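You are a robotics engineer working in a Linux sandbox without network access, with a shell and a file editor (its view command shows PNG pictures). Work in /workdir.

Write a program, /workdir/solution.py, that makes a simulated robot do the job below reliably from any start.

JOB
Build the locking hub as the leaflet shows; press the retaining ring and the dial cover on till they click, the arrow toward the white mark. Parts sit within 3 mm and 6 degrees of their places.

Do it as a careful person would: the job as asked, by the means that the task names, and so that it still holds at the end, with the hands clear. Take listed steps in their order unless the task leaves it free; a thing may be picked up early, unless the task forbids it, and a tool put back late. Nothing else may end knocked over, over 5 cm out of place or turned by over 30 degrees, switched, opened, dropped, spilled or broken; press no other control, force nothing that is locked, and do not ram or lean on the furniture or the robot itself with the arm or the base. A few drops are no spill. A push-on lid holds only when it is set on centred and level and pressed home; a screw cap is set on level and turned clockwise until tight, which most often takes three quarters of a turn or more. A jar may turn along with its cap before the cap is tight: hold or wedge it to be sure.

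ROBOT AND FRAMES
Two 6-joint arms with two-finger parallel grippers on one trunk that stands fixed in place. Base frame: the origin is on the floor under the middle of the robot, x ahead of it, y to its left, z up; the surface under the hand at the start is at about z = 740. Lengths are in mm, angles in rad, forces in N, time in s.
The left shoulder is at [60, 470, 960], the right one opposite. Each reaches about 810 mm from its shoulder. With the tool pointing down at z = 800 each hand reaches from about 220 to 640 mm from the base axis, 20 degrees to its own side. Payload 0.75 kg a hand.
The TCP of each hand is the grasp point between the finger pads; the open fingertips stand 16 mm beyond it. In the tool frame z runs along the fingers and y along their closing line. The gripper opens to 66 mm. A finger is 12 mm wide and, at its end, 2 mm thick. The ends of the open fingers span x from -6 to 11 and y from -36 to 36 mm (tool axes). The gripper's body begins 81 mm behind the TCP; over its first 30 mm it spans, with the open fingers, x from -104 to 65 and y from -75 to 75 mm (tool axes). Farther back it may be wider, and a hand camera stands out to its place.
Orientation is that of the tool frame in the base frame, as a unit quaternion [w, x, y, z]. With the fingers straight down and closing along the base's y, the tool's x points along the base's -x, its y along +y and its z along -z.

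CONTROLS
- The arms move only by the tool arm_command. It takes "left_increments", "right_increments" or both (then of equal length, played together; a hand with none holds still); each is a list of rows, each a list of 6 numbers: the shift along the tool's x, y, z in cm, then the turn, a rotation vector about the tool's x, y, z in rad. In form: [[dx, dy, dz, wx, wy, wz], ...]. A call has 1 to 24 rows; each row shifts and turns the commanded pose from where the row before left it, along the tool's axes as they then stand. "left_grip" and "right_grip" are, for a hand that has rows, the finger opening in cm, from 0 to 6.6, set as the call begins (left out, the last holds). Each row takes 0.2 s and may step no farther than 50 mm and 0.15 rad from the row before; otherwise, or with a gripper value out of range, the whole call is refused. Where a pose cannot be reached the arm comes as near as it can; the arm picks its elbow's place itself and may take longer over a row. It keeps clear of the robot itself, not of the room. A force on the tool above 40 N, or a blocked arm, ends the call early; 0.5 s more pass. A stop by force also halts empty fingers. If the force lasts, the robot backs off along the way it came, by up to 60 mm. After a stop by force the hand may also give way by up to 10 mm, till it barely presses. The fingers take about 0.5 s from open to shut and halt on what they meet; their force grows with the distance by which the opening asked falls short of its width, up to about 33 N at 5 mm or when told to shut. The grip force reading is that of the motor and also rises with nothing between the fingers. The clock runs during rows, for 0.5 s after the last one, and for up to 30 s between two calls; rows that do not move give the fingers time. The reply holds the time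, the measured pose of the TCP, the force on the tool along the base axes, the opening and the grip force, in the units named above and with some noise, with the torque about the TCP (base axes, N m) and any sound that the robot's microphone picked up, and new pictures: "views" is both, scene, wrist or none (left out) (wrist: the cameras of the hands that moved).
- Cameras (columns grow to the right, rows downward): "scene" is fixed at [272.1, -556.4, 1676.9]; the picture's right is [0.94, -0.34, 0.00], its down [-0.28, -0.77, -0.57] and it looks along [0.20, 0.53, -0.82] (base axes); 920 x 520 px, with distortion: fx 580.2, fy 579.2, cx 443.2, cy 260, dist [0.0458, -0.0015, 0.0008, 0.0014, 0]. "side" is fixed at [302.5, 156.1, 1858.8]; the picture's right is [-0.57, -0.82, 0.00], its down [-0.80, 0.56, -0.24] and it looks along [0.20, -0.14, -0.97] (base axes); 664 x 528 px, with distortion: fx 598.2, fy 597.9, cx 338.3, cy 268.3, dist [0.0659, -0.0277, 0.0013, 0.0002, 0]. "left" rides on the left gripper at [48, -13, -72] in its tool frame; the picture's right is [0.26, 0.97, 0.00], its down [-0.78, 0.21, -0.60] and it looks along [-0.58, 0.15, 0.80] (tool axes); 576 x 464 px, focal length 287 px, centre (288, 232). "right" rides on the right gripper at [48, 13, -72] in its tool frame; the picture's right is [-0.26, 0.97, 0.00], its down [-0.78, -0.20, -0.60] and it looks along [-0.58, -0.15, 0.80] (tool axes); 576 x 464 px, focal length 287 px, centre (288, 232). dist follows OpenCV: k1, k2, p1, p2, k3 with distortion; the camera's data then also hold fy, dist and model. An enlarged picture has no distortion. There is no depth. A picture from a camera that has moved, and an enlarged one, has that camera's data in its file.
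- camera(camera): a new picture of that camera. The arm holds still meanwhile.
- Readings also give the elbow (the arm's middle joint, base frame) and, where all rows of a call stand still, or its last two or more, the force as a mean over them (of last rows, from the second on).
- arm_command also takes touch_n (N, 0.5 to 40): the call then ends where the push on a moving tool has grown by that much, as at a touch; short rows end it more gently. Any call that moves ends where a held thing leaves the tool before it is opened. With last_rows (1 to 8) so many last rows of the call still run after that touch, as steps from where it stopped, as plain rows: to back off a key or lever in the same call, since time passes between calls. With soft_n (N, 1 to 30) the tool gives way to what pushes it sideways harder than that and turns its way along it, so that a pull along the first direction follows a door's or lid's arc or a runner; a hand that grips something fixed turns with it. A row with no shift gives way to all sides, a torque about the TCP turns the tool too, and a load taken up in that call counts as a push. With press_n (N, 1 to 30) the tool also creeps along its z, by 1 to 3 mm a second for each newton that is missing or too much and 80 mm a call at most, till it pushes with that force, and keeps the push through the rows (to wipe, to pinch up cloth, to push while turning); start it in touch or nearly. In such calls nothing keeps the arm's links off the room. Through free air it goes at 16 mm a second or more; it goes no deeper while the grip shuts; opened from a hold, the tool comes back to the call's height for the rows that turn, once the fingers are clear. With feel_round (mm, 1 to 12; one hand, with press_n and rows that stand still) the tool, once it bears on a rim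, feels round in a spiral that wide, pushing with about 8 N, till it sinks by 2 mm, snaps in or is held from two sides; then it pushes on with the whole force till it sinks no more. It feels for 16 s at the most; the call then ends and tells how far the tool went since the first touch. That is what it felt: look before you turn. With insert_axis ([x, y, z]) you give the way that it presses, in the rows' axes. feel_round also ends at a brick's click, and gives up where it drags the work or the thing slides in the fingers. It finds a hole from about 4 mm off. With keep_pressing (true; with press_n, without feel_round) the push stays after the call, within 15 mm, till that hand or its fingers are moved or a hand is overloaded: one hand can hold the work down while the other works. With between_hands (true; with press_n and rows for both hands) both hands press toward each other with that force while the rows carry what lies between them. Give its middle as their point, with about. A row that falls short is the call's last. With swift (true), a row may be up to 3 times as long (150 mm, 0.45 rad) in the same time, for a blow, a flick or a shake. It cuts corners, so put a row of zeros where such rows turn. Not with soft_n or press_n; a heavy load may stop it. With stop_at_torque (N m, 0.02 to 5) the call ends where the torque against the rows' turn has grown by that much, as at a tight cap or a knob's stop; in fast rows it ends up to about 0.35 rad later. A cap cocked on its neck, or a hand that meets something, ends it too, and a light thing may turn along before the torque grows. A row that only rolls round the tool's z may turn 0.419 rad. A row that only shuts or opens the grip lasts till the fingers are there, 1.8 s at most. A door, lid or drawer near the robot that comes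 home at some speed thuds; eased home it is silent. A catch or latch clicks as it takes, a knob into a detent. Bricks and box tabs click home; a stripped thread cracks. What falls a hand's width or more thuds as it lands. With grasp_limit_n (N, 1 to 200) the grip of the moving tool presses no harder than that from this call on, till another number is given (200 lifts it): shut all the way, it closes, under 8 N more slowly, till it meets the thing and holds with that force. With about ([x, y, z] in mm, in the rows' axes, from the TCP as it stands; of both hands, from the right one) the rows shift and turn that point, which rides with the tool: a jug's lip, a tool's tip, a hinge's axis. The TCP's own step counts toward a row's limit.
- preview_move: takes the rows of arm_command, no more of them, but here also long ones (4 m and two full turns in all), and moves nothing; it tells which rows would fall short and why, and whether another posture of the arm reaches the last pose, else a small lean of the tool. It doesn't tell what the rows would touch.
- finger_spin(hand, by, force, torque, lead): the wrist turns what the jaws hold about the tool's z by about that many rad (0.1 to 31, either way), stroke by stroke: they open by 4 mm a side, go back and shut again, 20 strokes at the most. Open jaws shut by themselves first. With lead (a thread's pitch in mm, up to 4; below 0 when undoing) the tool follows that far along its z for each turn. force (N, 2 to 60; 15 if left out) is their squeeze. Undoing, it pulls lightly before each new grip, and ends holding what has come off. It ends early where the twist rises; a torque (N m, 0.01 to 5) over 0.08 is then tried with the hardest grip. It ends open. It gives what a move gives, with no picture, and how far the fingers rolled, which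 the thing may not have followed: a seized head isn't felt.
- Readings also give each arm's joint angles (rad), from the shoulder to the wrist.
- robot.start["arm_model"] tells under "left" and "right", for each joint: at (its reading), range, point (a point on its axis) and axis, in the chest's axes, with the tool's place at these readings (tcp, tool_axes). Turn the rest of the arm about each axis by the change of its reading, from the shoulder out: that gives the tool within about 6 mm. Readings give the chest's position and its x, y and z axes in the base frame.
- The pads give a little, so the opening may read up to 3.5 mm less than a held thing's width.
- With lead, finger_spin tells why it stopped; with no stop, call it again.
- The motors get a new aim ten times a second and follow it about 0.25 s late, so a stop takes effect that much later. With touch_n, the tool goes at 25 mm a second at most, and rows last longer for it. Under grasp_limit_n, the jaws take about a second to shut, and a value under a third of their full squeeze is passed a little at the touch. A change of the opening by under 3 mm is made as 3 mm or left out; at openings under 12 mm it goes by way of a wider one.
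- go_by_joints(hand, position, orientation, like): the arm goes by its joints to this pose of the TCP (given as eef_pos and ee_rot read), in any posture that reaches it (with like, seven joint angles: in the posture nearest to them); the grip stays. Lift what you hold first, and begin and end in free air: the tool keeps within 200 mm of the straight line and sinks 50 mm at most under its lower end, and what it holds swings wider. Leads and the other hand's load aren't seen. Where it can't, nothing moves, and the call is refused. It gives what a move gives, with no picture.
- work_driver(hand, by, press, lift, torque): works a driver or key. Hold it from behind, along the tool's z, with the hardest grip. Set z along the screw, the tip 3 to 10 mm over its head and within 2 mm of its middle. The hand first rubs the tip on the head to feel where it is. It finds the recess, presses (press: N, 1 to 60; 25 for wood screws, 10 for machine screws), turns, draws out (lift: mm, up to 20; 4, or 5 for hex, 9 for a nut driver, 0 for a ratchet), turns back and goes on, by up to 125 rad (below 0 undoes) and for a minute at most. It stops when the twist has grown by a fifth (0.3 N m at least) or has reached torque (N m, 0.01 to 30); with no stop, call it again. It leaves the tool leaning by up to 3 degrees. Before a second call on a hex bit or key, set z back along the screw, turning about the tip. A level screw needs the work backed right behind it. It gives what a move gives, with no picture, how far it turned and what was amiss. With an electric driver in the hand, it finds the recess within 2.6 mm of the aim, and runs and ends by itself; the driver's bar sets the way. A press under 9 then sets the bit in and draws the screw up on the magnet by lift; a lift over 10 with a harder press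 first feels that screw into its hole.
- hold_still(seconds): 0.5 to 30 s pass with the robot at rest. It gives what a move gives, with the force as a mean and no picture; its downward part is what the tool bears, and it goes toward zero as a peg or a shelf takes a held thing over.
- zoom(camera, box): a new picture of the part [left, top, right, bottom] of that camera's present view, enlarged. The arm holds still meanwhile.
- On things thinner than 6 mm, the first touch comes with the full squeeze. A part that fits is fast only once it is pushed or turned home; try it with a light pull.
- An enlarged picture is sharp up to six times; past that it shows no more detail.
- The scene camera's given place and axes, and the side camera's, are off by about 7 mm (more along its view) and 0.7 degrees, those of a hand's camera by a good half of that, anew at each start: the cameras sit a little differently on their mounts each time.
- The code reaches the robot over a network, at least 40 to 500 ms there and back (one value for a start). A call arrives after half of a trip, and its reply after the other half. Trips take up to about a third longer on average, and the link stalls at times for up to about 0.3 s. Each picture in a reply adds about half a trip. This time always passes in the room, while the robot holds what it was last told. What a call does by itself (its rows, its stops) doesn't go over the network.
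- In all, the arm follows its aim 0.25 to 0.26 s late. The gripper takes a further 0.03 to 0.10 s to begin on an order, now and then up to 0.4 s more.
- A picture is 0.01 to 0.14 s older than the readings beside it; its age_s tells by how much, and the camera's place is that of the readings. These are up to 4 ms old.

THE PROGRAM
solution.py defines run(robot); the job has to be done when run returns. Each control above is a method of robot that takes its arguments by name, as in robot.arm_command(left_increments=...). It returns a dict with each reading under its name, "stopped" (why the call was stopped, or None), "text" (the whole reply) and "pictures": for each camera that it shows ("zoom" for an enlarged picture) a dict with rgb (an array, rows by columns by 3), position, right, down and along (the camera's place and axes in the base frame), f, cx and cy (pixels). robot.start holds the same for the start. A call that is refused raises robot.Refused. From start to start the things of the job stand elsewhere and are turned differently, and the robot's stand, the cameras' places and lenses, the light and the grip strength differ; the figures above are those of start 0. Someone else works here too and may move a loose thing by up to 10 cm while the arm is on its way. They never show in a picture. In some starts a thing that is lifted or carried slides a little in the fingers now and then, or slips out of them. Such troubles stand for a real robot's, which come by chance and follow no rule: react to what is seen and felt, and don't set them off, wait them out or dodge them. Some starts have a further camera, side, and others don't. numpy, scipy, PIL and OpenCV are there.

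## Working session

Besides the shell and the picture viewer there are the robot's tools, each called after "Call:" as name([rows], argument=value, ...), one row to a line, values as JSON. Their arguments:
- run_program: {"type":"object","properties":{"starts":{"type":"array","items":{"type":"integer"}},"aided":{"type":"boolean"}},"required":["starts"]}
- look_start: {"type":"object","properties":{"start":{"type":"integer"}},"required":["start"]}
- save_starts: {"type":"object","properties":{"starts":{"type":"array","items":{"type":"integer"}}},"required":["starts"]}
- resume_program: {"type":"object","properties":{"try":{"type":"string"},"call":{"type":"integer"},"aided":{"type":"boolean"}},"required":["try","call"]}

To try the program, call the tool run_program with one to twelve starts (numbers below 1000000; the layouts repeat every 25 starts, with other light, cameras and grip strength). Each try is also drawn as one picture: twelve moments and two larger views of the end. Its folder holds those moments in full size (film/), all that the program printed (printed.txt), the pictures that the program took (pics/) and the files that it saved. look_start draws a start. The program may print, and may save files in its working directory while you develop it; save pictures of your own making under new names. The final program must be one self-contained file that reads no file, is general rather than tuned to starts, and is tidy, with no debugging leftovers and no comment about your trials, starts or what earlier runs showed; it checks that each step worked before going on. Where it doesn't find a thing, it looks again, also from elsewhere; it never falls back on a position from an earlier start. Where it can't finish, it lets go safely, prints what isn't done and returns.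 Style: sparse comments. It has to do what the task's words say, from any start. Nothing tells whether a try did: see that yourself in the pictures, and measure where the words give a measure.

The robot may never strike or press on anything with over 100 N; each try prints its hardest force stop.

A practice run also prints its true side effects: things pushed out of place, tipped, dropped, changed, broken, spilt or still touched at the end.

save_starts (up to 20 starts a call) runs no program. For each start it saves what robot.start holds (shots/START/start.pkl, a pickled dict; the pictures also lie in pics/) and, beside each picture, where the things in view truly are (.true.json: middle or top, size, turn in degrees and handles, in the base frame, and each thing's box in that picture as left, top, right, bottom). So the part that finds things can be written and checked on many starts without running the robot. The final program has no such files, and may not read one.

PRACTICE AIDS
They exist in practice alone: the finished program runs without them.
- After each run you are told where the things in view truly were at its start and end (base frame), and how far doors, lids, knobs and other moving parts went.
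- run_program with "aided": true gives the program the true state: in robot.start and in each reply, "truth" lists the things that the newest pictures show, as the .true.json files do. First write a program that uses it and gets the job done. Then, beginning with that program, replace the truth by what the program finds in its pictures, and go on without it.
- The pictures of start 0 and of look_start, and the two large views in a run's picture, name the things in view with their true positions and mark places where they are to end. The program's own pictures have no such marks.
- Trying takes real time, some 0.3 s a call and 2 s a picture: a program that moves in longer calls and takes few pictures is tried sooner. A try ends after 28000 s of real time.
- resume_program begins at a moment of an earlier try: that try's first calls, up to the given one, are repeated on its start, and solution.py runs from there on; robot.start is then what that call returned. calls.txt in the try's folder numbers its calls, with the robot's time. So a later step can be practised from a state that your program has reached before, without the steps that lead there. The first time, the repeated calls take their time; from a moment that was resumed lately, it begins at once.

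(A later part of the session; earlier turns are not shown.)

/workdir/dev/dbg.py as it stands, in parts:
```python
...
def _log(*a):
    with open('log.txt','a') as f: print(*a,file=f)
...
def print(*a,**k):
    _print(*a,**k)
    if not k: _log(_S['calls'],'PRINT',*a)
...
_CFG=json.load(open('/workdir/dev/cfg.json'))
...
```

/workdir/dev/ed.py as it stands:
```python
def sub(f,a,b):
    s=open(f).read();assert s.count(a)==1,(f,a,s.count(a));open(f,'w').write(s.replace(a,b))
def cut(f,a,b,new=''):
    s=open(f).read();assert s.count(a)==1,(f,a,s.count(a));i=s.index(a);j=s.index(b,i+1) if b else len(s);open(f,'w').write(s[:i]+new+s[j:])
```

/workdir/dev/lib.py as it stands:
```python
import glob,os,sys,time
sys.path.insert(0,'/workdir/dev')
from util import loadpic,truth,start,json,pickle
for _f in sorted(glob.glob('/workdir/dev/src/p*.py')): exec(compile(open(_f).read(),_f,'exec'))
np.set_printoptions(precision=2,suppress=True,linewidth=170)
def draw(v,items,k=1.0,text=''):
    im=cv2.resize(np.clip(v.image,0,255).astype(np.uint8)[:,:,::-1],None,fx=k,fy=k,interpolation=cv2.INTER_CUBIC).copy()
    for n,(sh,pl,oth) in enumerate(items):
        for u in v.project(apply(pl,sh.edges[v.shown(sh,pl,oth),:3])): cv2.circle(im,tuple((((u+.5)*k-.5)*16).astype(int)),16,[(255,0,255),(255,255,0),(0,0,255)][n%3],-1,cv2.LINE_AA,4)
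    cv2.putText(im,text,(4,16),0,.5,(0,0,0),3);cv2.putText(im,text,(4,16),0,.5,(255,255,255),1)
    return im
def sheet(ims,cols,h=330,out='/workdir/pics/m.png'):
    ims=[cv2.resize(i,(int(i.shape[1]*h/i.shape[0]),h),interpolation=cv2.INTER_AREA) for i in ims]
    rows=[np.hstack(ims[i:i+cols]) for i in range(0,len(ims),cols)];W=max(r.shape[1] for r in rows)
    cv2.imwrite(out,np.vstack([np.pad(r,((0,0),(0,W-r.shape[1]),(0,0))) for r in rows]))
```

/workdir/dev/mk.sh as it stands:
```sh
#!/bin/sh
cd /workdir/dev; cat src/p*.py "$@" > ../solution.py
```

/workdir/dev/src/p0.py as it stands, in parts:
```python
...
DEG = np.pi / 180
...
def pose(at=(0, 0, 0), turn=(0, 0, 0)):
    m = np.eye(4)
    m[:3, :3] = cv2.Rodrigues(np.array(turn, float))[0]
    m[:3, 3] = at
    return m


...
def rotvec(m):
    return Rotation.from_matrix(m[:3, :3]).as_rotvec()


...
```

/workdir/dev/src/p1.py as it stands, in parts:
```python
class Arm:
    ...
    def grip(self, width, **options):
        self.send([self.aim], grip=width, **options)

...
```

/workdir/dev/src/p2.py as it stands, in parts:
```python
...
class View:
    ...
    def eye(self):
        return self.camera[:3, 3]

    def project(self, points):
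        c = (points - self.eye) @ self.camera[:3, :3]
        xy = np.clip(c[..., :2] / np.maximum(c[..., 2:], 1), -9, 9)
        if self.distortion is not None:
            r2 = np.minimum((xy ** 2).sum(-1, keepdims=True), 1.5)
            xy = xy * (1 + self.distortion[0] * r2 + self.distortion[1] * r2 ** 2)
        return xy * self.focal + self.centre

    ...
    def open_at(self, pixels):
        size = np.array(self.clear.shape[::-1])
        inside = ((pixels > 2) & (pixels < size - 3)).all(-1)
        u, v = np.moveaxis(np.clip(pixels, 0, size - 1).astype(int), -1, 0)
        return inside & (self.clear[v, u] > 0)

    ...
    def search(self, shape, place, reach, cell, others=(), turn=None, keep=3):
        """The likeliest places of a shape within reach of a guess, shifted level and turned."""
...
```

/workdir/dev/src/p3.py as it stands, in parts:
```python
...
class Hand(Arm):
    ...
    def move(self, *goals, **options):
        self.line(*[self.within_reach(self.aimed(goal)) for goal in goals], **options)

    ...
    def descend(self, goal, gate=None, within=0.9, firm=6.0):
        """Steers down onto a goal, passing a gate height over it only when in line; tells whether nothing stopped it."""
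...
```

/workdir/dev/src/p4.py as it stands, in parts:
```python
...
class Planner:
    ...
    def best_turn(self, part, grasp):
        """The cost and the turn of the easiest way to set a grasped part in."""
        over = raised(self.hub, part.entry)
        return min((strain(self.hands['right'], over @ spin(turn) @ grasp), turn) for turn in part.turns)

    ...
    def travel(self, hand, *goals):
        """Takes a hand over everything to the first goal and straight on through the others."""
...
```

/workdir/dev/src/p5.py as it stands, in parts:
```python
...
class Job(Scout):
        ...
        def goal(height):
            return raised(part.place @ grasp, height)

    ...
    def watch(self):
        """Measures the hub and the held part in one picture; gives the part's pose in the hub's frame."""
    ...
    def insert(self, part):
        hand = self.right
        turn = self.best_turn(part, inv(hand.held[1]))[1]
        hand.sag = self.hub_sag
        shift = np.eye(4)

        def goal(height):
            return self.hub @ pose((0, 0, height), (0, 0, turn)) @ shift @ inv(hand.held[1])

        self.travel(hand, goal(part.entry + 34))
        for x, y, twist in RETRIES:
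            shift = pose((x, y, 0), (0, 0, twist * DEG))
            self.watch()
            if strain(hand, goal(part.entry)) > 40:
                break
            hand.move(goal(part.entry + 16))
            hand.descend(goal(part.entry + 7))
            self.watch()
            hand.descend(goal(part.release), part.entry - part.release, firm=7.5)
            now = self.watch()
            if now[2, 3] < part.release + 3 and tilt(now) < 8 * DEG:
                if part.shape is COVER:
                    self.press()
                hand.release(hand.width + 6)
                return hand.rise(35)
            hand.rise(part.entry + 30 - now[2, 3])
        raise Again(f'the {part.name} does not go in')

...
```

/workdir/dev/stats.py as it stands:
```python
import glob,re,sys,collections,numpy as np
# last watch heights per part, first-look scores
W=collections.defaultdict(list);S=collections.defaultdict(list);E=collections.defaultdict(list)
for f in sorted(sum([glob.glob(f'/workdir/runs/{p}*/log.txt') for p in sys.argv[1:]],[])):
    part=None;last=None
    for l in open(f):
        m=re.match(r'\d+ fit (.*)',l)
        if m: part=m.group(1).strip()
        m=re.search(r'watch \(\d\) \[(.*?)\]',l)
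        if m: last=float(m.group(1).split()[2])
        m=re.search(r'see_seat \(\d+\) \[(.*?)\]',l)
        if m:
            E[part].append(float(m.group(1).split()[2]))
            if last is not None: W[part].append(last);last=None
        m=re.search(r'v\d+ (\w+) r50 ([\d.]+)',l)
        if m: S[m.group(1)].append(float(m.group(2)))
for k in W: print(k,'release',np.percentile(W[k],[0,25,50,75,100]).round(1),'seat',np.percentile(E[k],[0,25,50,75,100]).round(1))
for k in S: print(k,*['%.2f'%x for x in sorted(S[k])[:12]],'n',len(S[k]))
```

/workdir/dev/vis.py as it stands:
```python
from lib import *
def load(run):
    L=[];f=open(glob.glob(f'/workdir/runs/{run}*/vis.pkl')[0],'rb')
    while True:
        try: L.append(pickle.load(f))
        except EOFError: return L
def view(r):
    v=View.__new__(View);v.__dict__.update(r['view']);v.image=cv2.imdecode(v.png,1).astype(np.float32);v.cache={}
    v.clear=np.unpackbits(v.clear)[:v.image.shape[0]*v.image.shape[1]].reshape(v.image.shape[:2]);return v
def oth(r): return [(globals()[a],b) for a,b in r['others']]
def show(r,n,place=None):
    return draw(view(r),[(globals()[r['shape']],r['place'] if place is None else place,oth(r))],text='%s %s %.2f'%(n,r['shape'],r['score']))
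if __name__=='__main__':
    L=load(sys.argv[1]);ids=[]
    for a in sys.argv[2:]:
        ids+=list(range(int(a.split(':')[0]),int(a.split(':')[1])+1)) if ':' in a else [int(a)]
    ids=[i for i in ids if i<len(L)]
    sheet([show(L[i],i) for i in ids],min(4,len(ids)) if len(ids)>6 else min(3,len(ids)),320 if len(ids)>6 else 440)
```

```bash
cd /workdir/dev; cat > e.py <<'E'
from ed import *
sub('src/p5.py',"""            hand.move(goal(part.entry + 16))
            hand.descend(goal(part.entry + 7))
            self.watch()
""","""            for _ in range(2):
                hand.move(goal(part.entry + 16))
                hand.descend(goal(part.entry + 7))
                self.watch()
                if norm(rotvec(inv(hand.at) @ goal(0))) < 2 * DEG:
                    break
""")
E
python e.py; for r in 034_start3 036_start10 037_start6 038_start19; do echo == $r; awk '/ insert dial spring/{f=1} /fit dial cover/{f=0} f' ../runs/$r/log.txt | grep -E 'watch|descend False|T (cam|dial)|seat|push' | sed -E 's/descend False.* ([^ ]+ [^ ]+ [^ ]+ [^ ]+ [^ ]+)$/descend False .. \1/' | tail -n +4| cut -c1-150 | head -22; done
```

```text
== 034_start3
      T dial spring [560.0, -250.0, 861.0] 81.0 1
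  346 watch (1) [-0.2  0.2 38.5] tilt [0.7 0.6] yaw -165.0
      T dial spring [558.0, -251.0, 843.0] 81.0 1
      T cam cup [559.0, -250.0, 834.0] -166.0 0
      T dial spring [559.0, -251.0, 843.0] 81.0 1
  354 watch (1) [-2.4  0.4 20.1] tilt [21.7  4.4] yaw -163.6
      T dial spring [557.0, -251.0, 889.0] 81.0 1
  356 watch (1) [ 2.9  1.5 65.9] tilt [0.7 0.7] yaw -162.6
      T dial spring [562.0, -248.0, 867.0] 79.0 1
      T dial spring [559.0, -250.0, 860.0] 79.0 1
  361 watch (1) [ 0.3 -0.  37.8] tilt [-0.7 -0.3] yaw -164.8
      T dial spring [560.0, -250.0, 845.0] 79.0 1
  367 watch (1) [ 2.1 -0.  20. ] tilt [18.3  4. ] yaw -163.6
      T dial spring [561.0, -250.0, 890.0] 79.0 1
      T cam cup [560.0, -250.0, 834.0] -166.0 0
  369 watch (1) [-1.6 -0.  67.2] tilt [-0.4 -0.5] yaw -162.8
      T dial spring [561.0, -249.0, 873.0] 78.0 1
      T dial spring [560.0, -250.0, 860.0] 78.0 1
  376 watch (1) [-0.4  0.5 36.8] tilt [1.  0.5] yaw -163.6
      T dial spring [562.0, -249.0, 844.0] 78.0 1
      T cam cup [561.0, -250.0, 834.0] -167.0 0
  383 watch (1) [-2.5 -0.2 23.4] tilt [3.3 2.2] yaw -163.4
== 036_start10
      T dial spring [559.0, -152.0, 858.0] 79.0 1
  370 watch (1) [ 0.9  1.6 35.4] tilt [-0.6 -0.1] yaw 179.8
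      T dial spring [559.0, -150.0, 844.0] 79.0 3
      T cam cup [559.0, -150.0, 834.0] -24.0 0
  377 watch (1) [ 1.9  1.  25.1] tilt [-5.5  0.6] yaw 179.8
      T dial spring [559.0, -151.0, 881.0] 79.0 3
      T cam cup [559.0, -151.0, 834.0] -25.0 0
  379 watch (1) [ 3.   1.8 62.8] tilt [-7.6 -0.3] yaw 179.9
      T dial spring [563.0, -149.0, 862.0] 79.0 5
      T dial spring [563.0, -151.0, 854.0] 79.0 5
  384 watch (1) [-2.3  0.9 33.1] tilt [-0.1 -0.9] yaw 179.6
  396 descend False .. 0.3,-0.1,1 0.3,-0.1,1 0.3,-0.1,1(F5) 0.3,-0.1,1(F5) 0.4,0.1,1(F9)
      T dial spring [561.0, -150.0, 844.0] 79.0 4
      T cam cup [561.0, -150.0, 834.0] -25.0 0
  397 watch (1) [-0.5  0.4 22.4] tilt [-1.6 -0.9] yaw 179.5
      T dial spring [561.0, -150.0, 843.0] 79.0 0
      T cam cup [561.0, -149.0, 834.0] -25.0 0
      T cam cup [561.0, -150.0, 834.0] -25.0 0
  402 see_seat (3) [-1.6 -0.2 -0.3] tilt [ 0.  -0.1] yaw 0.0
== 037_start6
      T dial spring [557.0, -151.0, 859.0] 98.0 1
  360 watch (1) [ 2.3  0.6 36.1] tilt [-1.1 -0.1] yaw -149.7
      T dial spring [559.0, -151.0, 844.0] 98.0 1
      T cam cup [559.0, -151.0, 834.0] -32.0 0
  368 watch (1) [ 2.7  1.3 25.5] tilt [-4.7 -0.3] yaw -149.7
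      T dial spring [558.0, -151.0, 883.0] 98.0 1
  370 watch (1) [ 1.4  1.5 61.6] tilt [-5.4 -0.2] yaw -149.8
      T dial spring [561.0, -149.0, 869.0] 98.0 5
      T dial spring [561.0, -148.0, 861.0] 98.0 5
  376 watch (1) [-0.9 -1.9 37.8] tilt [ 5.3 -0.3] yaw -150.0
      T dial spring [560.0, -151.0, 845.0] 98.0 5
      T cam cup [561.0, -151.0, 834.0] -32.0 0
  383 watch (1) [-4.9  0.6 19.9] tilt [ 6.1 -3.3] yaw -150.0
      T dial spring [561.0, -151.0, 843.0] 98.0 0
  388 see_seat (3) [-1.2  0.7 -0.2] tilt [-0.6 -0. ] yaw 0.0
== 038_start19
      T dial spring [559.0, -151.0, 861.0] -150.0 0
  489 watch (1) [ 0.   0.7 37.9] tilt [0.1 0.2] yaw -165.7
      T dial spring [559.0, -150.0, 844.0] -150.0 0
  498 watch (1) [ 2.3  0.4 25.5] tilt [-3.7 -1. ] yaw -165.9
      T dial spring [559.0, -150.0, 880.0] -150.0 1
      T cam cup [559.0, -150.0, 834.0] -139.0 0
      T dial spring [559.0, -150.0, 881.0] -150.0 1
  500 watch (1) [ 2.8  1.  62.1] tilt [-4.7  0.8] yaw -166.1
      T dial spring [562.0, -151.0, 864.0] -150.0 4
      T dial spring [562.0, -151.0, 856.0] -150.0 5
  506 watch (1) [-1.9  1.6 34.2] tilt [-0.8  1.2] yaw -165.5
      T dial spring [561.0, -148.0, 844.0] -150.0 3
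      T cam cup [561.0, -149.0, 834.0] -139.0 0
  514 watch (1) [-0.7 -1.7 22. ] tilt [-1.6  0.8] yaw -165.6
      T dial spring [561.0, -148.0, 843.0] -150.0 0
  519 see_seat (3) [-1.8 -1.7 -0.5] tilt [-0.1  0.2] yaw -0.0
```

```bash
cd /workdir/dev; for f in ../runs/03[3-8]*/log.txt; do grep -n -B6 -A3 'not in the fingers\|has slipped' $f | grep -E 'T |PRINT|!!|grip|pick|insert|put_down' | sed "s|^|$(basename $(dirname $f)) |" | cut -c1-170; done
```

```text
036_start17 439-  503 grip (1) 0 -> 15.0
036_start17 440-  504 !! stopped in row 4 (right hand): the held thing left the tool; the commanded pose is now the measured one
036_start17 441-      T clutch ring [295.0, 4.0, 746.0] 5.0 0
036_start17 442-  505 grip (1) 19 -> 19.0
036_start17 443:505 PRINT the clutch ring is not in the fingers
037_start13 258-      T retaining ring [344.0, 98.0, 743.0] -30.0 0
037_start13 259-  260 grip (1) 0 -> 38.6
037_start13 260-  261 !! stopped in row 4 (right hand): the held thing left the tool; the commanded pose is now the measured one
037_start13 261-      T retaining ring [349.0, 94.0, 742.0] -32.0 0
037_start13 262-  262 grip (1) 44 -> 43.9
037_start13 263:262 PRINT the retaining ring is not in the fingers
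037_start15 432-457 put_down right 
037_start15 433-      T dial cover [358.0, 32.0, 899.0] 10.0 2
037_start15 434-  459 !! stopped in row 8 (right hand): the held thing left the tool; the commanded pose is now the measured one
037_start15 435-      T dial cover [307.0, 39.0, 766.0] 10.0 0
037_start15 436-  460 grip (1) 17 -> 17.0
037_start15 437:460 PRINT the dial cover is not in the fingers
038_start16 179-      T retaining ring [362.0, 46.0, 777.0] -134.0 1
038_start16 181-243 insert retaining ring
038_start16 182-  244 !! stopped in row 13 (right hand): the held thing left the tool; the commanded pose is now the measured one
038_start16 183-      T retaining ring [435.0, 56.0, 742.0] -14.0 180
038_start16 184-  245 grip (1) 44 -> 44.5
038_start16 185:245 PRINT Trying again: the retaining ring is not in the fingers.
038_start16 311-      T clutch ring [499.0, -296.0, 746.0] -99.0 0
038_start16 312-  410 grip (1) 0 -> 15.1
038_start16 313-  411 !! stopped in row 4 (right hand): the held thing left the tool; the commanded pose is now the measured one
038_start16 314-      T clutch ring [498.0, -297.0, 746.0] -98.0 0
038_start16 315-  412 grip (1) 19 -> 19.0
038_start16 316:412 PRINT Trying again: the clutch ring is not in the fingers.
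```

```bash
cd /workdir/dev; cat > drop.py <<'E'
_DROPS=dict(_CFG['drops'])
_ins=Job.insert
def _ins2(s,part):
    d=_DROPS.pop(part.name,None)
    if d is None: return _ins(s,part)
    h=s.right;turn=s.best_turn(part,inv(h.held[1]))[1]
    s.travel(h,pose((d[0],d[1],0))@s.hub@pose((0,0,part.entry+d[2]),(0,0,turn))@inv(h.held[1]))
    _log('DROP',part.name,d);held=h.held;h.held=None;h.grip(h.width+10);h.grip(h.width);h.held=held;h.grip(0)
Job.insert=_ins2
E
echo '{"exec":"drop.py","drops":{"thrust washer":[-75,-20,20],"retaining ring":[-100,-70,20],"return spring":[-12,8,20],"cam cup":[-60,-120,20],"dial spring":[-20,10,20]}}' > cfg.json; ./mk.sh dbg.py
```

```text
(no output)
```

Call:
run_program(starts=[3], aided=true)

```text
start 3: the program ran to its end; ended at 994 s after 451 calls; force stops 0; side effects: none; picture: runs/041_start3/film.png
truly, at the start (base frame, mm): thrust washer middle [523.0, 71.0, 762.0], turned -83.0 degrees; drive gear middle [406.0, -128.0, 753.0], turned 116.0 degrees; return spring middle [353.0, 12.0, 747.0], turned -168.0 degrees; dial spring middle [523.0, -398.0, 746.0], turned 65.0 degrees; clutch ring middle [345.0, -238.0, 746.0], turned 179.0 degrees; cam cup middle [605.0, -485.0, 753.0], turned 164.0 degrees; retaining ring middle [534.0, -19.0, 762.0], turned -83.0 degrees; dial cover middle [405.0, -434.0, 766.0], turned -98.0 degrees; parts board middle [583.0, 33.0, 750.0], turned -83.0 degrees
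truly, at the end (base frame, mm): thrust washer middle [384.0, -234.0, 751.0], turned -84.0 degrees; drive gear middle [406.0, -128.0, 753.0], turned 116.0 degrees; return spring middle [353.0, 12.0, 747.0], turned -168.0 degrees; dial spring middle [523.0, -398.0, 746.0], turned 65.0 degrees; clutch ring middle [344.0, -238.0, 746.0], turned 179.0 degrees; cam cup middle [605.0, -485.0, 753.0], turned 164.0 degrees; retaining ring middle [534.0, -18.0, 762.0], turned -83.0 degrees; dial cover middle [405.0, -434.0, 766.0], turned -98.0 degrees
Trying again: the thrust washer is not in the fingers.
Trying again: the thrust washer is not where it was.
Trying again: the thrust washer is not where it was.
Trying again: the thrust washer is not in the fingers.
Trying again: the thrust washer is not where it was.
Trying again: the thrust washer is not where it was.
Trying again: the thrust washer is not where it was.
Trying again: the thrust washer is not where it was.
Stopped: the thrust washer could not be fitted. Not fitted: thrust washer, drive gear, retaining ring, return spring, clutch ring, cam cup, dial spring, dial cover
```

```bash
cd /workdir/dev; awk '/DROP/{f=1} f' ../runs/041_start3/log.txt | cut -c1-170 | head -120
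```

```text
DROP thrust washer [-75, -20, 20]
      T thrust washer [384.0, -234.0, 751.0] -84.0 21
      T clutch ring [344.0, -238.0, 746.0] 179.0 0
  60 grip (1) 63 -> 62.8
  61 grip (1) 63 -> 62.8
  63 grip (1) 58 -> 57.7
63 PRINT Trying again: the thrust washer is not in the fingers.
63 recover
64 survey  
  spot 47 WASHER 0.44/0.26/0.21/0.00/0.20/0.23/0.21/0.22/0.22/0.23/0.21/0.20/0.19/0.18/0.22/0.00/0.00/0.17/0.00/0.21
  spot 68 HUB 0.87 WASHER 0.38/0.39/0.36/0.23/0.00/0.29/0.17/0.16/0.17/0.00/0.26/0.19/0.16/0.17/0.00/0.19/0.00/0.16/0.18/0.17
  spot 88 WASHER 0.44/0.00/0.23/0.21/0.48/0.22/0.23/0.23/0.20/0.20/0.17/0.22/0.00/0.00/0.00/0.22/0.00/0.00/0.19/0.00
  spot 108 WASHER 0.38/0.37/0.36/0.23/0.19/0.29/0.16/0.22/0.17/0.25/0.16/0.17/0.00/0.00/0.16/0.18/0.18/0.17/0.22/0.00
  91 survey (27) hub [ 560. -250.  827.] board 268 thrust None drive [-1.  1.] retaining [  0. -19.] return [1. 3.] clutch [-1.  1.] cam [-2.  0.] dial [-1. -0.] dial [-2
  94 grip (1) 66 -> 65.5
   v108 STUDDED_HUB r12 0.84 [ 560.2 -250.3  827.3] d [ 0.6 -0.4  0.6] tilt [ 0.1 -0.4] yaw -178.8 0.2s
   v109 WASHER r8 0.00 [ 560.2 -250.7  797.3] d [0. 0. 0.] tilt [ 0. -0.] yaw -178.8 0.1s
   v110 WASHER r8 0.00 [ 560.2 -250.7  802.3] d [0. 0. 0.] tilt [ 0. -0.] yaw -178.8 0.1s
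   v111 WASHER r8 0.15 [ 555.6 -254.7  807.9] d [-4.7 -4.   0.7] tilt [3.7 1.7] yaw -178.7 0.1s
   v112 WASHER r8 0.19 [ 565.9 -260.2  815.9] d [ 5.6 -9.5  3.6] tilt [-5.1  2.6] yaw -178.8 0.1s
   v113 WASHER r8 0.17 [ 552.1 -256.2  818.8] d [-8.1 -5.5  1.5] tilt [-1.1  4.8] yaw -178.8 0.1s
   v114 WASHER r8 0.21 [ 549.6 -256.7  824.2] d [-10.7  -6.    2. ] tilt [ 1.6 -0.4] yaw -178.8 0.1s
   v115 WASHER r8 0.20 [ 550.4 -257.3  822.2] d [-9.9 -6.6 -5.1] tilt [ 0.8 -0.5] yaw -178.7 0.1s
   v116 WASHER r8 0.00 [ 560.2 -250.7  832.3] d [0. 0. 0.] tilt [ 0. -0.] yaw -178.8 0.1s
   v117 WASHER r8 0.20 [ 555.3 -258.3  839.4] d [-4.9 -7.6  2.1] tilt [0.6 4.3] yaw -178.7 0.1s
   v118 STUDDED_HUB r12 0.82 [ 560.4 -250.   827.7] d [0.2 0.7 0.4] tilt [-0.2 -0.4] yaw -178.7 0.2s
   v119 WASHER r8 0.18 [ 569.2 -257.8  801.6] d [ 9.1 -7.3  4.1] tilt [ 4.  -5.4] yaw -178.9 0.1s
   v120 WASHER r8 0.20 [ 568.2 -258.4  805. ] d [ 8.1 -8.   2.6] tilt [  9.3 -10.3] yaw -178.9 0.1s
   v121 WASHER r8 0.20 [ 568.3 -258.   806.2] d [ 8.2 -7.6 -1.3] tilt [ 7.2 -0.8] yaw -178.7 0.2s
   v122 WASHER r8 0.16 [ 569.1 -256.1  810. ] d [ 9.  -5.7 -2.5] tilt [-9.7  2.1] yaw -178.7 0.1s
   v123 WASHER r8 0.23 [ 565.8 -261.   821.5] d [  5.7 -10.6   4. ] tilt [-5.5  3.5] yaw -178.8 0.3s
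   v124 WASHER r8 0.21 [ 552.9 -260.9  825.9] d [ -7.2 -10.5   3.4] tilt [ 0.3 -1.2] yaw -178.7 0.1s
   v125 WASHER r8 0.21 [ 552.8 -260.4  827.9] d [ -7.3 -10.    0.4] tilt [ 3.8 -0.9] yaw -178.8 0.1s
   v126 WASHER r8 0.00 [ 560.1 -250.4  832.5] d [0. 0. 0.] tilt [-0. -0.] yaw -178.7 0.1s
   v127 WASHER r8 0.18 [ 558.9 -258.3  836.6] d [-1.2 -7.9 -0.9] tilt [ 4.7 -4.9] yaw -178.7 0.1s
   v128 STUDDED_HUB r12 0.84 [ 559.1 -251.4  826.4] d [-1.  -0.9 -1.1] tilt [0.8 0.3] yaw -178.8 0.3s
   v129 WASHER r8 0.00 [ 560.1 -251.   796.6] d [0. 0. 0.] tilt [0. 0.] yaw -178.8 0.1s
   v130 WASHER r8 0.00 [ 560.1 -251.   801.6] d [0. 0. 0.] tilt [0. 0.] yaw -178.8 0.1s
   v131 WASHER r8 0.00 [ 560.1 -251.   806.6] d [0. 0. 0.] tilt [0. 0.] yaw -178.8 0.1s
   v132 WASHER r8 0.16 [ 563.9 -251.5  811.3] d [ 3.9 -0.6 -0.3] tilt [9.8 3.6] yaw -179.0 0.1s
   v133 WASHER r8 0.00 [ 560.1 -251.   816.6] d [0. 0. 0.] tilt [0. 0.] yaw -178.8 0.1s
   v134 WASHER r8 0.00 [ 560.1 -251.   821.6] d [0. 0. 0.] tilt [0. 0.] yaw -178.8 0.1s
   v135 WASHER r8 0.00 [ 560.1 -251.   826.6] d [0. 0. 0.] tilt [0. 0.] yaw -178.8 0.1s
   v136 WASHER r8 0.17 [ 556.2 -255.6  832.5] d [-3.9 -4.6  0.9] tilt [ 4.1 -2.8] yaw -178.6 0.2s
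   v137 WASHER r8 0.20 [ 554.9 -243.1  841.2] d [-5.2  7.8  4.6] tilt [-2.6 -4. ] yaw -178.7 0.2s
  99 see_seat (8) None
99 rummage thrust washer
   v138 STUDDED_HUB r12 0.85 [ 560.  -247.8  826.9] d [-0.   3.2  0.3] tilt [-0.1 -0.6] yaw -178.5 0.3s
   v139 WASHER r125 0.38 [ 611.2 -238.9  738.6] d [ 51.4  10.4 -92.1] tilt [-4.4 -3.7] yaw 0.3 1.1s
   v140 WASHER r125 0.39 [ 611.  -239.2  739.3] d [ 51.2  10.1 -91.4] tilt [-2.5 -5.7] yaw -0.5 1.0s
   v141 WASHER r125 0.35 [ 615.  -238.8  737.7] d [ 55.2  10.5 -93.1] tilt [13.9 -3.4] yaw -0.9 0.9s
   v142 WASHER r125 0.30 [ 608.2 -238.2  748.2] d [ 48.3  11.1 -82.5] tilt [19.9 10.8] yaw 0.2 0.9s
   v143 WASHER r125 0.33 [ 614.1 -236.8  735.2] d [ 54.3  12.5 -95.5] tilt [1.1 8.9] yaw 1.0 1.0s
   v144 WASHER r125 0.39 [ 607.3 -238.8  742.3] d [ 47.4  10.5 -88.4] tilt [-15.3   2.8] yaw -1.5 1.0s
   v145 WASHER r125 0.39 [ 613.3 -238.5  734.5] d [ 53.5  10.8 -96.2] tilt [-8.  -4.5] yaw -0.4 1.0s
   v146 STUDDED_HUB r12 0.84 [ 560.3 -248.1  827.4] d [0.5 1.2 0.7] tilt [-0.4 -0.4] yaw -178.6 0.4s
   v147 WASHER r125 0.40 [ 599.7 -222.   739.9] d [ 40.4  27.1 -91. ] tilt [-5.4 -3.7] yaw -0.2 1.0s
   v148 WASHER r125 0.42 [ 601.3 -221.   736.4] d [ 42.   28.  -94.5] tilt [-7.6 -5.9] yaw 2.3 1.0s
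   v149 WASHER r125 0.36 [ 607.7 -218.9  729.6] d [  48.4   30.2 -101.3] tilt [13.1 -5.5] yaw -0.3 0.9s
   v150 WASHER r125 0.31 [ 598.9 -221.6  748.7] d [ 39.6  27.5 -82.1] tilt [15.7 13.8] yaw -1.0 0.8s
   v151 WASHER r125 0.39 [ 609.1 -212.   723.1] d [  49.8   37.1 -107.7] tilt [ 2.9 19.5] yaw 0.9 0.9s
   v152 WASHER r125 0.35 [ 596.  -222.3  745.4] d [ 36.8  26.8 -85.4] tilt [-13.4  10.7] yaw 0.7 1.0s
   v153 WASHER r125 0.40 [ 596.6 -223.1  744. ] d [ 37.3  26.  -86.9] tilt [-14.7   1.7] yaw 1.9 0.9s
   v154 STUDDED_HUB r12 0.84 [ 557.5 -250.   825.7] d [-1.8 -0.9 -1.2] tilt [0.8 0.3] yaw -178.6 0.3s
   v155 WASHER r125 0.39 [ 610.6 -257.1  741.2] d [ 50.8  -7.8 -89.3] tilt [1.2 5.5] yaw -0.2 1.2s
   v156 WASHER r125 0.35 [ 608.7 -257.7  746.1] d [ 49.   -8.4 -84.4] tilt [ 6. -6.] yaw -1.6 1.2s
   v157 WASHER r125 0.32 [ 683.4 -207.6  832.5] d [123.6  41.7   2. ] tilt [18.7 -7.7] yaw -0.5 1.2s
   v158 WASHER r125 0.35 [ 619.  -257.7  732.9] d [ 59.3  -8.4 -97.6] tilt [16.8  5.9] yaw 1.1 1.0s
   v159 WASHER r125 0.30 [ 606.  -254.8  750.2] d [ 46.3  -5.5 -80.3] tilt [ 7.8 16.6] yaw 1.4 1.3s
   v160 WASHER r125 0.37 [ 605.5 -255.8  747.2] d [ 45.8  -6.5 -83.3] tilt [-7.9 12.3] yaw 2.5 1.3s
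   v161 WASHER r125 0.42 [ 611.2 -257.6  734.9] d [ 51.5  -8.3 -95.7] tilt [-23.4   2.3] yaw 3.4 1.2s
105 survey  
  119 survey (14) hub [ 560. -249.  827.] board 268 thrust [164. 233.] drive [-1.  1.] retaining [  0. -19.] return [1. 3.] clutch [-1.  1.] cam [-2.  0.] dial [-1. -0.] 
  119 plan (0) right lean 44 q [ 0.84 -0.32  0.79 -0.45  0.55 -2.52] spot None
   v217 WASHER r50 0.67 [562.8  -3.2 718. ] d [ 15.1  -2.  -32.1] tilt [-1.7  0.6] yaw -0.1 0.6s
121 PRINT Trying again: the thrust washer is not where it was.
121 recover
122 survey  
  spot 238 WASHER 0.00/0.00/0.00/0.00/0.00/0.00/0.00 WASHER 0.19/0.32/0.00/0.00/0.00/0.00/0.00 WASHER 0.00/0.24/0.00/0.00/0.00/0.00/0.00/0.00/0.00/0.00/0.31 WASHER 0.31/0
  spot 258 WASHER 0.57/0.39/0.39/0.36/0.22/0.22/0.17/0.00/0.26/0.16/0.16/0.18/0.26/0.23/0.16/0.16/0.00/0.17/0.23/0.17
  136 survey (14) hub [ 560. -249.  827.] board 268 thrust [-35. 213.] drive [-1.  1.] retaining [  0. -19.] return [1. 3.] clutch [-1.  1.] cam [-2.  0.] dial [-1. -0.] 
  136 plan (0) right lean 0 q [ 0.99 -0.56  1.1   0.04  0.93 -0.08] spot None
   v258 WASHER r50 0.57 [349.5   4.7 761.2] d [ 0.8 26.1  4. ] tilt [-0.  -1.1] yaw -0.1 0.6s
   v259 RAILS r3 0.33 [349.7   0.9 756. ] d [ 0.2 -2.2 -0.4] tilt [ 0.1 -0.1] yaw -10.2 0.2s
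   v260 RETURN_SPRING r20 0.63 [352.1   7.8 745.9] d [-1.8 -7.1  5.1] tilt [-4.5 -9.7] yaw 0.0 0.2s
  139 plan (0) right lean 0 q [ 1.02 -0.44  0.85 -0.    1.14  1.02] spot None
  141 grip (1) 66 -> 65.5
   v261 WASHER r30 0.50 [349.8   8.5 760.6] d [0.3 5.4 0.2] tilt [-2.7  0.1] yaw -10.2 0.5s
142 PRINT Trying again: the thrust washer is not where it was.
142 recover
143 survey  
  spot 282 WASHER 0.23/0.45/0.15/0.00/0.23/0.21/0.22/0.23/0.22/0.23/0.20/0.20/0.17/0.19/0.17/0.21/0.00/0.00/0.00/0.21
  spot 302 WASHER 0.61/0.39/0.40/0.36/0.22/0.00/0.29/0.17/0.17/0.15/0.26/0.20/0.23/0.19/0.16/0.16/0.19/0.00/0.00/0.17
  157 survey (14) hub [ 560. -249.  827.] board 269 thrust [-27. 216.] drive [-1.  1.] retaining [  0. -19.] return [-1. -4.] clutch [-1.  1.] cam [-2.  0.] dial [-1. -0.
  157 plan (0) right lean 0 q [ 0.95 -0.56  1.11  0.1   0.89  0.9 ] spot None
   v302 WASHER r50 0.57 [350.2   3.  759.7] d [-6.9 21.3  4.4] tilt [-0.5  0.2] yaw -0.1 0.7s
   v303 RAILS r3 0.35 [349.7   0.5 755. ] d [ 0.2 -2.7 -0.8] tilt [ 0.2 -0. ] yaw -7.5 0.3s
   v304 RETURN_SPRING r20 0.60 [350.7   3.9 748.5] d [-1.4 -3.9  2.7] tilt [-8.4 -9.9] yaw 0.4 0.2s
  160 plan (0) right lean 8 q [ 1.07 -0.5   0.96 -0.15  1.02  1.1 ] spot None
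  162 grip (1) 66 -> 65.5
   v305 WASHER r30 0.51 [349.7   8.4 757. ] d [ 0.3  5.2 -2.8] tilt [-4.1  0.5] yaw -7.7 0.4s
163 pick right thrust washer 
  167 descend True -0.4,-1.1,10 -0.7,-2.7,3 0.2,-0.3,2 0.1,0.4,1
   v306 WASHER r7 0.57 [341.5   9.6 760.1] d [-4.4  0.7  2.9] tilt [-2.  -2.7] yaw -7.7 0.3s
  172 descend True 4.9,0.4,9 2.4,0.8,5 1.3,-0.4,3 1.3,-0.8,2 0.4,-0.0,-1
   v307 WASHER r4 0.57 [341.7   9.9 758.7] d [ 0.2  0.4 -1.5] tilt [-1.1 -2.3] yaw -7.7 0.2s
  175 grip (1) 58 -> 58.5
175 PRINT Trying again: the thrust washer is not in the fingers.
175 recover
176 survey  
  spot 328 WASHER 0.44/0.28/0.00/0.18/0.22/0.21/0.48/0.22/0.22/0.22/0.20/0.17/0.22/0.19/0.24/0.00/0.00/0.00/0.16/0.00
  spot 348 WASHER 0.37/0.38/0.35/0.25/0.23/0.00/0.18/0.16/0.26/0.00/0.16/0.22/0.17/0.18/0.26/0.14/0.00/0.16/0.18/0.00
  spot 368 WASHER 0.45/0.00/0.21/0.23/0.22/0.22/0.22/0.20/0.22/0.20/0.16/0.22/0.00/0.00/0.00/0.21/0.00/0.00/0.19/0.00
  spot 388 WASHER 0.38/0.41/0.36/0.24/0.15/0.29/0.17/0.17/0.23/0.26/0.19/0.16/0.16/0.15/0.17/0.00/0.22/0.00/0.17/0.22
  204 survey (28) hub [ 560. -249.  827.] board 269 thrust None drive [-1.  1.] retaining [  0. -19.] return [-2. -8.] clutch [-1.  1.] cam [-2.  0.] dial [-1. -0.] dial 
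  207 grip (1) 66 -> 65.5
   v388 STUDDED_HUB r12 0.84 [ 555.  -254.9  825.1] d [-4.7 -5.6 -1.4] tilt [4.8 3.8] yaw -178.8 0.2s
   v389 WASHER r8 0.16 [ 561.  -250.4  795.5] d [ 0.8  0.4 -1.6] tilt [ 1.8 -6.2] yaw -178.8 0.1s
   v390 WASHER r8 0.00 [ 560.2 -250.8  802.1] d [0. 0. 0.] tilt [0. 0.] yaw -178.8 0.1s
   v391 WASHER r8 0.00 [ 560.2 -250.8  807.1] d [0. 0. 0.] tilt [0. 0.] yaw -178.8 0.1s
```

View /workdir/runs/041_start3/film.png

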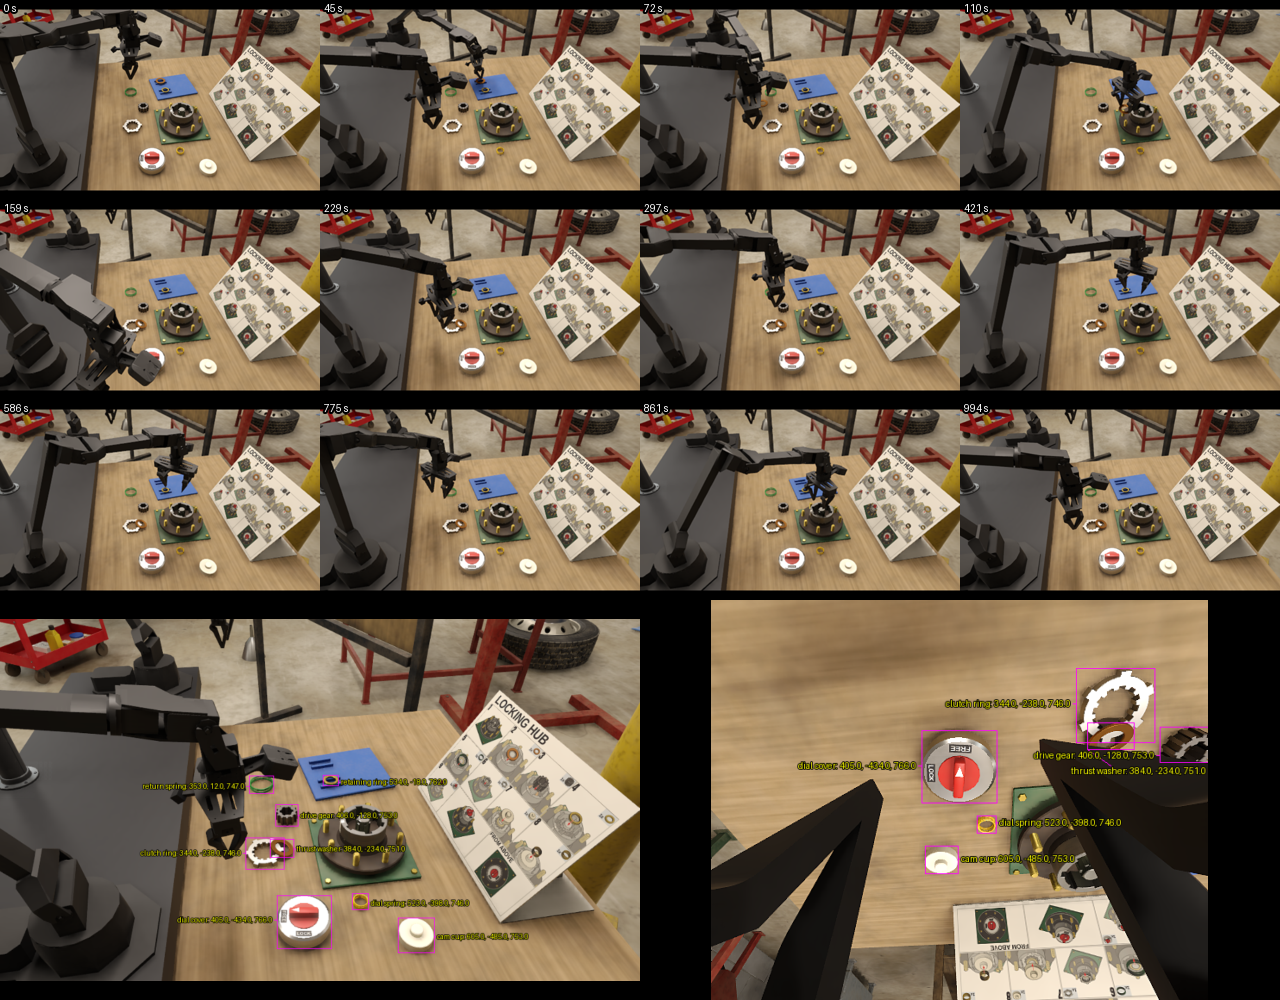

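```bash
cd /workdir/dev; python stats.py 034 035 036 037 038; python - <<'E'
import glob,re,collections,numpy as np
S=collections.defaultdict(list)
for f in glob.glob('/workdir/runs/03[4-8]*/log.txt'):
    for l in open(f):
        m=re.search(r'v\d+ (\w+) r(30|7) ([\d.]+)',l)
        if m: S[m.group(1),m.group(2)].append(float(m.group(3)))
for k in sorted(S): print(k,*['%.2f'%x for x in sorted(S[k])[:8]],'med %.2f'%np.median(S[k]))
E
grep -n 'fit \|^[0-9]* ' ../runs/041_start3/log.txt | head -20; ls ../runs/041_start3/ ; sed -n '55,66p' ../runs/041_start3/calls.txt | cut -c1-150
```

```text
thrust washer release [-7.7 -5.  -4.  -3.4 -2.5] seat [-1.4 -0.5 -0.4 -0.3 -0.1]
drive gear release [3.3 4.4 4.6 4.9 5.1] seat [0.  0.1 0.2 0.2 0.5]
retaining ring release [2.3 3.6 3.7 4.  5.4] seat [-0.2 -0.2 -0.1  0.1  0.1]
return spring release [-0.5  1.6  2.   3.   4.3] seat [-2.2 -0.6 -0.5 -0.4 -0.1]
clutch ring release [ 7.   8.1  8.8  9.  11.5] seat [-0.6 -0.   0.1  0.1  0.8]
cam cup release [ 8.8  9.2  9.6 10.3 11. ] seat [-0.2 -0.   0.   0.1  0.8]
dial spring release [19.4 20.8 21.8 22.2 23.4] seat [-1.  -0.5 -0.3 -0.2  2.7]
dial cover release [28.1 28.4 29.2 30.  31.4] seat [-1.6  0.2  0.2  0.3  0.6]
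WASHER 0.78 0.78 0.80 0.80 0.82 0.83 0.83 0.84 0.84 0.84 0.84 0.84 n 64
GEAR 0.72 0.73 0.76 0.78 0.78 0.79 0.79 0.79 0.79 0.79 0.80 0.80 n 49
RING 0.39 0.56 0.60 0.70 0.76 0.76 0.76 0.78 0.79 0.80 0.81 0.81 n 45
RETURN_SPRING 0.63 0.67 0.71 0.71 0.71 0.72 0.72 0.74 0.75 0.75 0.76 0.77 n 30
CLUTCH 0.84 0.87 0.87 0.88 0.89 0.90 0.90 0.90 0.90 0.90 0.90 0.91 n 28
CUP 0.79 0.82 0.83 0.83 0.83 0.84 0.84 0.84 0.84 0.84 0.85 0.85 n 20
DIAL_SPRING 0.82 0.85 0.85 0.85 0.85 0.85 0.86 0.86 0.86 0.86 0.86 0.86 n 19
COVER 0.64 0.66 0.67 0.67 0.67 0.67 0.67 0.70 0.70 0.71 0.71 0.71 n 22
('CLUTCH', '30') 0.84 0.87 0.90 0.91 0.91 0.91 0.92 0.92 med 0.91
('CLUTCH', '7') 0.82 0.84 0.89 0.89 0.89 0.90 0.91 0.91 med 0.90
('COVER', '30') 0.69 0.70 0.70 0.73 0.76 0.76 0.79 0.80 med 0.78
('COVER', '7') 0.69 0.69 0.69 0.70 0.73 0.75 0.75 0.75 med 0.75
('CUP', '30') 0.00 0.80 0.80 0.80 0.81 0.82 0.82 0.83 med 0.82
('CUP', '7') 0.78 0.79 0.81 0.82 0.82 0.83 0.83 0.84 med 0.82
('DIAL_SPRING', '30') 0.78 0.80 0.80 0.85 0.86 0.87 0.87 0.88 med 0.86
('DIAL_SPRING', '7') 0.78 0.80 0.80 0.82 0.83 0.85 0.87 0.87 med 0.84
('GEAR', '30') 0.00 0.69 0.71 0.72 0.76 0.76 0.81 0.81 med 0.84
('GEAR', '7') 0.66 0.66 0.73 0.73 0.74 0.79 0.80 0.81 med 0.82
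('RETURN_SPRING', '30') 0.70 0.71 0.73 0.75 0.75 0.76 0.77 0.77 med 0.77
('RETURN_SPRING', '7') 0.67 0.70 0.72 0.73 0.73 0.75 0.77 0.79 med 0.77
('RING', '30') 0.15 0.18 0.39 0.52 0.75 0.75 0.76 0.79 med 0.83
('RING', '7') 0.61 0.67 0.68 0.72 0.75 0.78 0.79 0.81 med 0.83
('WASHER', '30') 0.00 0.74 0.76 0.78 0.79 0.79 0.80 0.80 med 0.85
('WASHER', '7') 0.64 0.66 0.69 0.71 0.71 0.74 0.74 0.75 med 0.84
1:0 survey  
2:  11 calibrate (0) [1.5  1.21 5.03]
3:   v1 HUB r60 0.86 [ 559.6 -248.4  826.9] d [-1.2  3.9  0.9] tilt [-0.  -0.8] yaw 1.3 0.4s
4:  spot 14 HUB 0.88 COVER 0.68 RETURN_SPRING 0.88 WASHER 0.92 RING 0.94/0.94/0.88 DIAL_SPRING 0.87/0.64/0.87 CUP 0.89 CLUTCH 0.88 GEAR 0.80
5:  11 survey (11) hub [ 560. -250.  827.] board 185 thrust [3. 2.] drive [-1.  1.] retaining [2. 2.] return [1. 3.] clutch [-2.  1.] cam [-2.  0.] dial [-1. -0.] dial [-2.  1.]
6:11 fit thrust washer
7:  11 plan (0) left lean 19 q [-0.63 -0.33  0.68 -0.27  1.05  1.06] spot [380. -60.]
8:  14 calibrate (0) [ 0.03  4.86 -2.48]
9:   v14 WASHER r50 0.87 [524.   57.5 768.1] d [ -1.9 -15.8  13.8] tilt [-3.3  2.6] yaw 0.2 0.2s
10:   v15 RAILS r3 0.38 [517.   61.4 761.5] d [-2.6  0.4  0.3] tilt [-0.1  0. ] yaw 4.0 0.2s
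11:   v16 RING r20 0.70 [534.3 -38.2 756.2] d [ -2.  -21.3   1.6] tilt [-3.7  0. ] yaw 0.3 0.2s
12:  15 plan (0) left lean 14 q [-0.79 -0.37  0.73  0.24  0.99 -0.8 ] spot [300. -80.]
13:  17 grip (1) 66 -> 65.9
14:   v17 WASHER r30 0.88 [517.8  58.4 766.2] d [-1.8 -2.6  1. ] tilt [1.1 2.5] yaw 4.0 0.1s
15:18 pick left thrust washer 
16:  21 descend True 0.3,-0.3,8 -0.2,-0.2,3 0.0,-0.1,1
17:   v18 WASHER r7 0.89 [519.4  60.8 766.6] d [0.6 0.1 0.5] tilt [0.1 0. ] yaw 4.0 0.1s
18:  26 descend True -0.7,-0.2,11 -1.3,0.3,7 -0.7,-0.2,6 -1.0,-0.0,4 0.3,0.9,-1
19:   v19 WASHER r4 0.90 [519.2  60.4 766.9] d [-0.2 -0.4  0.3] tilt [ 0.2 -0.1] yaw 4.0 0.1s
20:      T thrust washer [523.0, 73.0, 762.0] -83.0 0
calls.txt
film
film.png
log.txt
pics
printed.txt
solution.py
state_11.pkl
vis.pkl
55 102.7 s zoom
56 104.7 s arm_command
57 106.4 s arm_command
58 106.7 s zoom
59 110.4 s arm_command
60 111.4 s arm_command
61 112.5 s arm_command
62 113.9 s arm_command
63 115.3 s arm_command
64 117.2 s arm_command
65 121.4 s arm_command
66 121.7 s zoom
```

```bash
cd /workdir/dev; cat > t12.py <<'E'
from vis import *
L=load('041_start3');seen=set();ims=[]
for i,r in enumerate(L):
    if r['reach']==10 and r['shape']=='WASHER' and r['view']['distortion'] is None and r['view']['camera'][2,3]<1200 and r['call'] not in seen and r['call']<300:
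        seen.add(r['call']);v=view(r)
        px=v.project(np.array([[384,-234,751.]]))[0]
        print(i,r['call'],v.eye.round(),px.round())
        if v.open_at(px[None])[0] and len(ims)<6: ims.append(draw(v,[],text='%d'%i))
sheet(ims,3,440)
E
python t12.py
```

```text
162 107 [ 264. -498. 1002.] [693.  34.]
169 109 [ 412. -499. 1001.] [ 769. -229.]
176 111 [ 508. -498.  988.] [ 2019. -2349.]
187 113 [ 259. -375. 1002.] [416. 218.]
192 115 [ 408. -365. 1000.] [486.  12.]
200 117 [ 503. -373.  986.] [ 710. -668.]
209 119 [ 261. -241. 1004.] [235. 187.]
442 220 [ 265. -497. 1005.] [700.  32.]
452 222 [ 413. -501.  999.] [ 769. -234.]
459 224 [ 508. -497.  988.] [ 1863. -2290.]
470 226 [ 258. -371. 1001.] [416. 220.]
476 228 [ 409. -367. 1002.] [487.   7.]
484 230 [ 504. -373.  988.] [ 705. -660.]
493 232 [ 261. -238. 1003.] [231. 185.]
639 287 [ 263. -497. 1004.] [698.  35.]
646 289 [ 413. -500.  998.] [ 768. -234.]
654 291 [ 508. -497.  988.] [ 1901. -2349.]
664 293 [ 257. -373. 1003.] [415. 220.]
670 295 [ 411. -367. 1000.] [489.  10.]
678 297 [ 503. -373.  987.] [ 705. -666.]
687 299 [ 262. -239. 1004.] [234. 185.]
```

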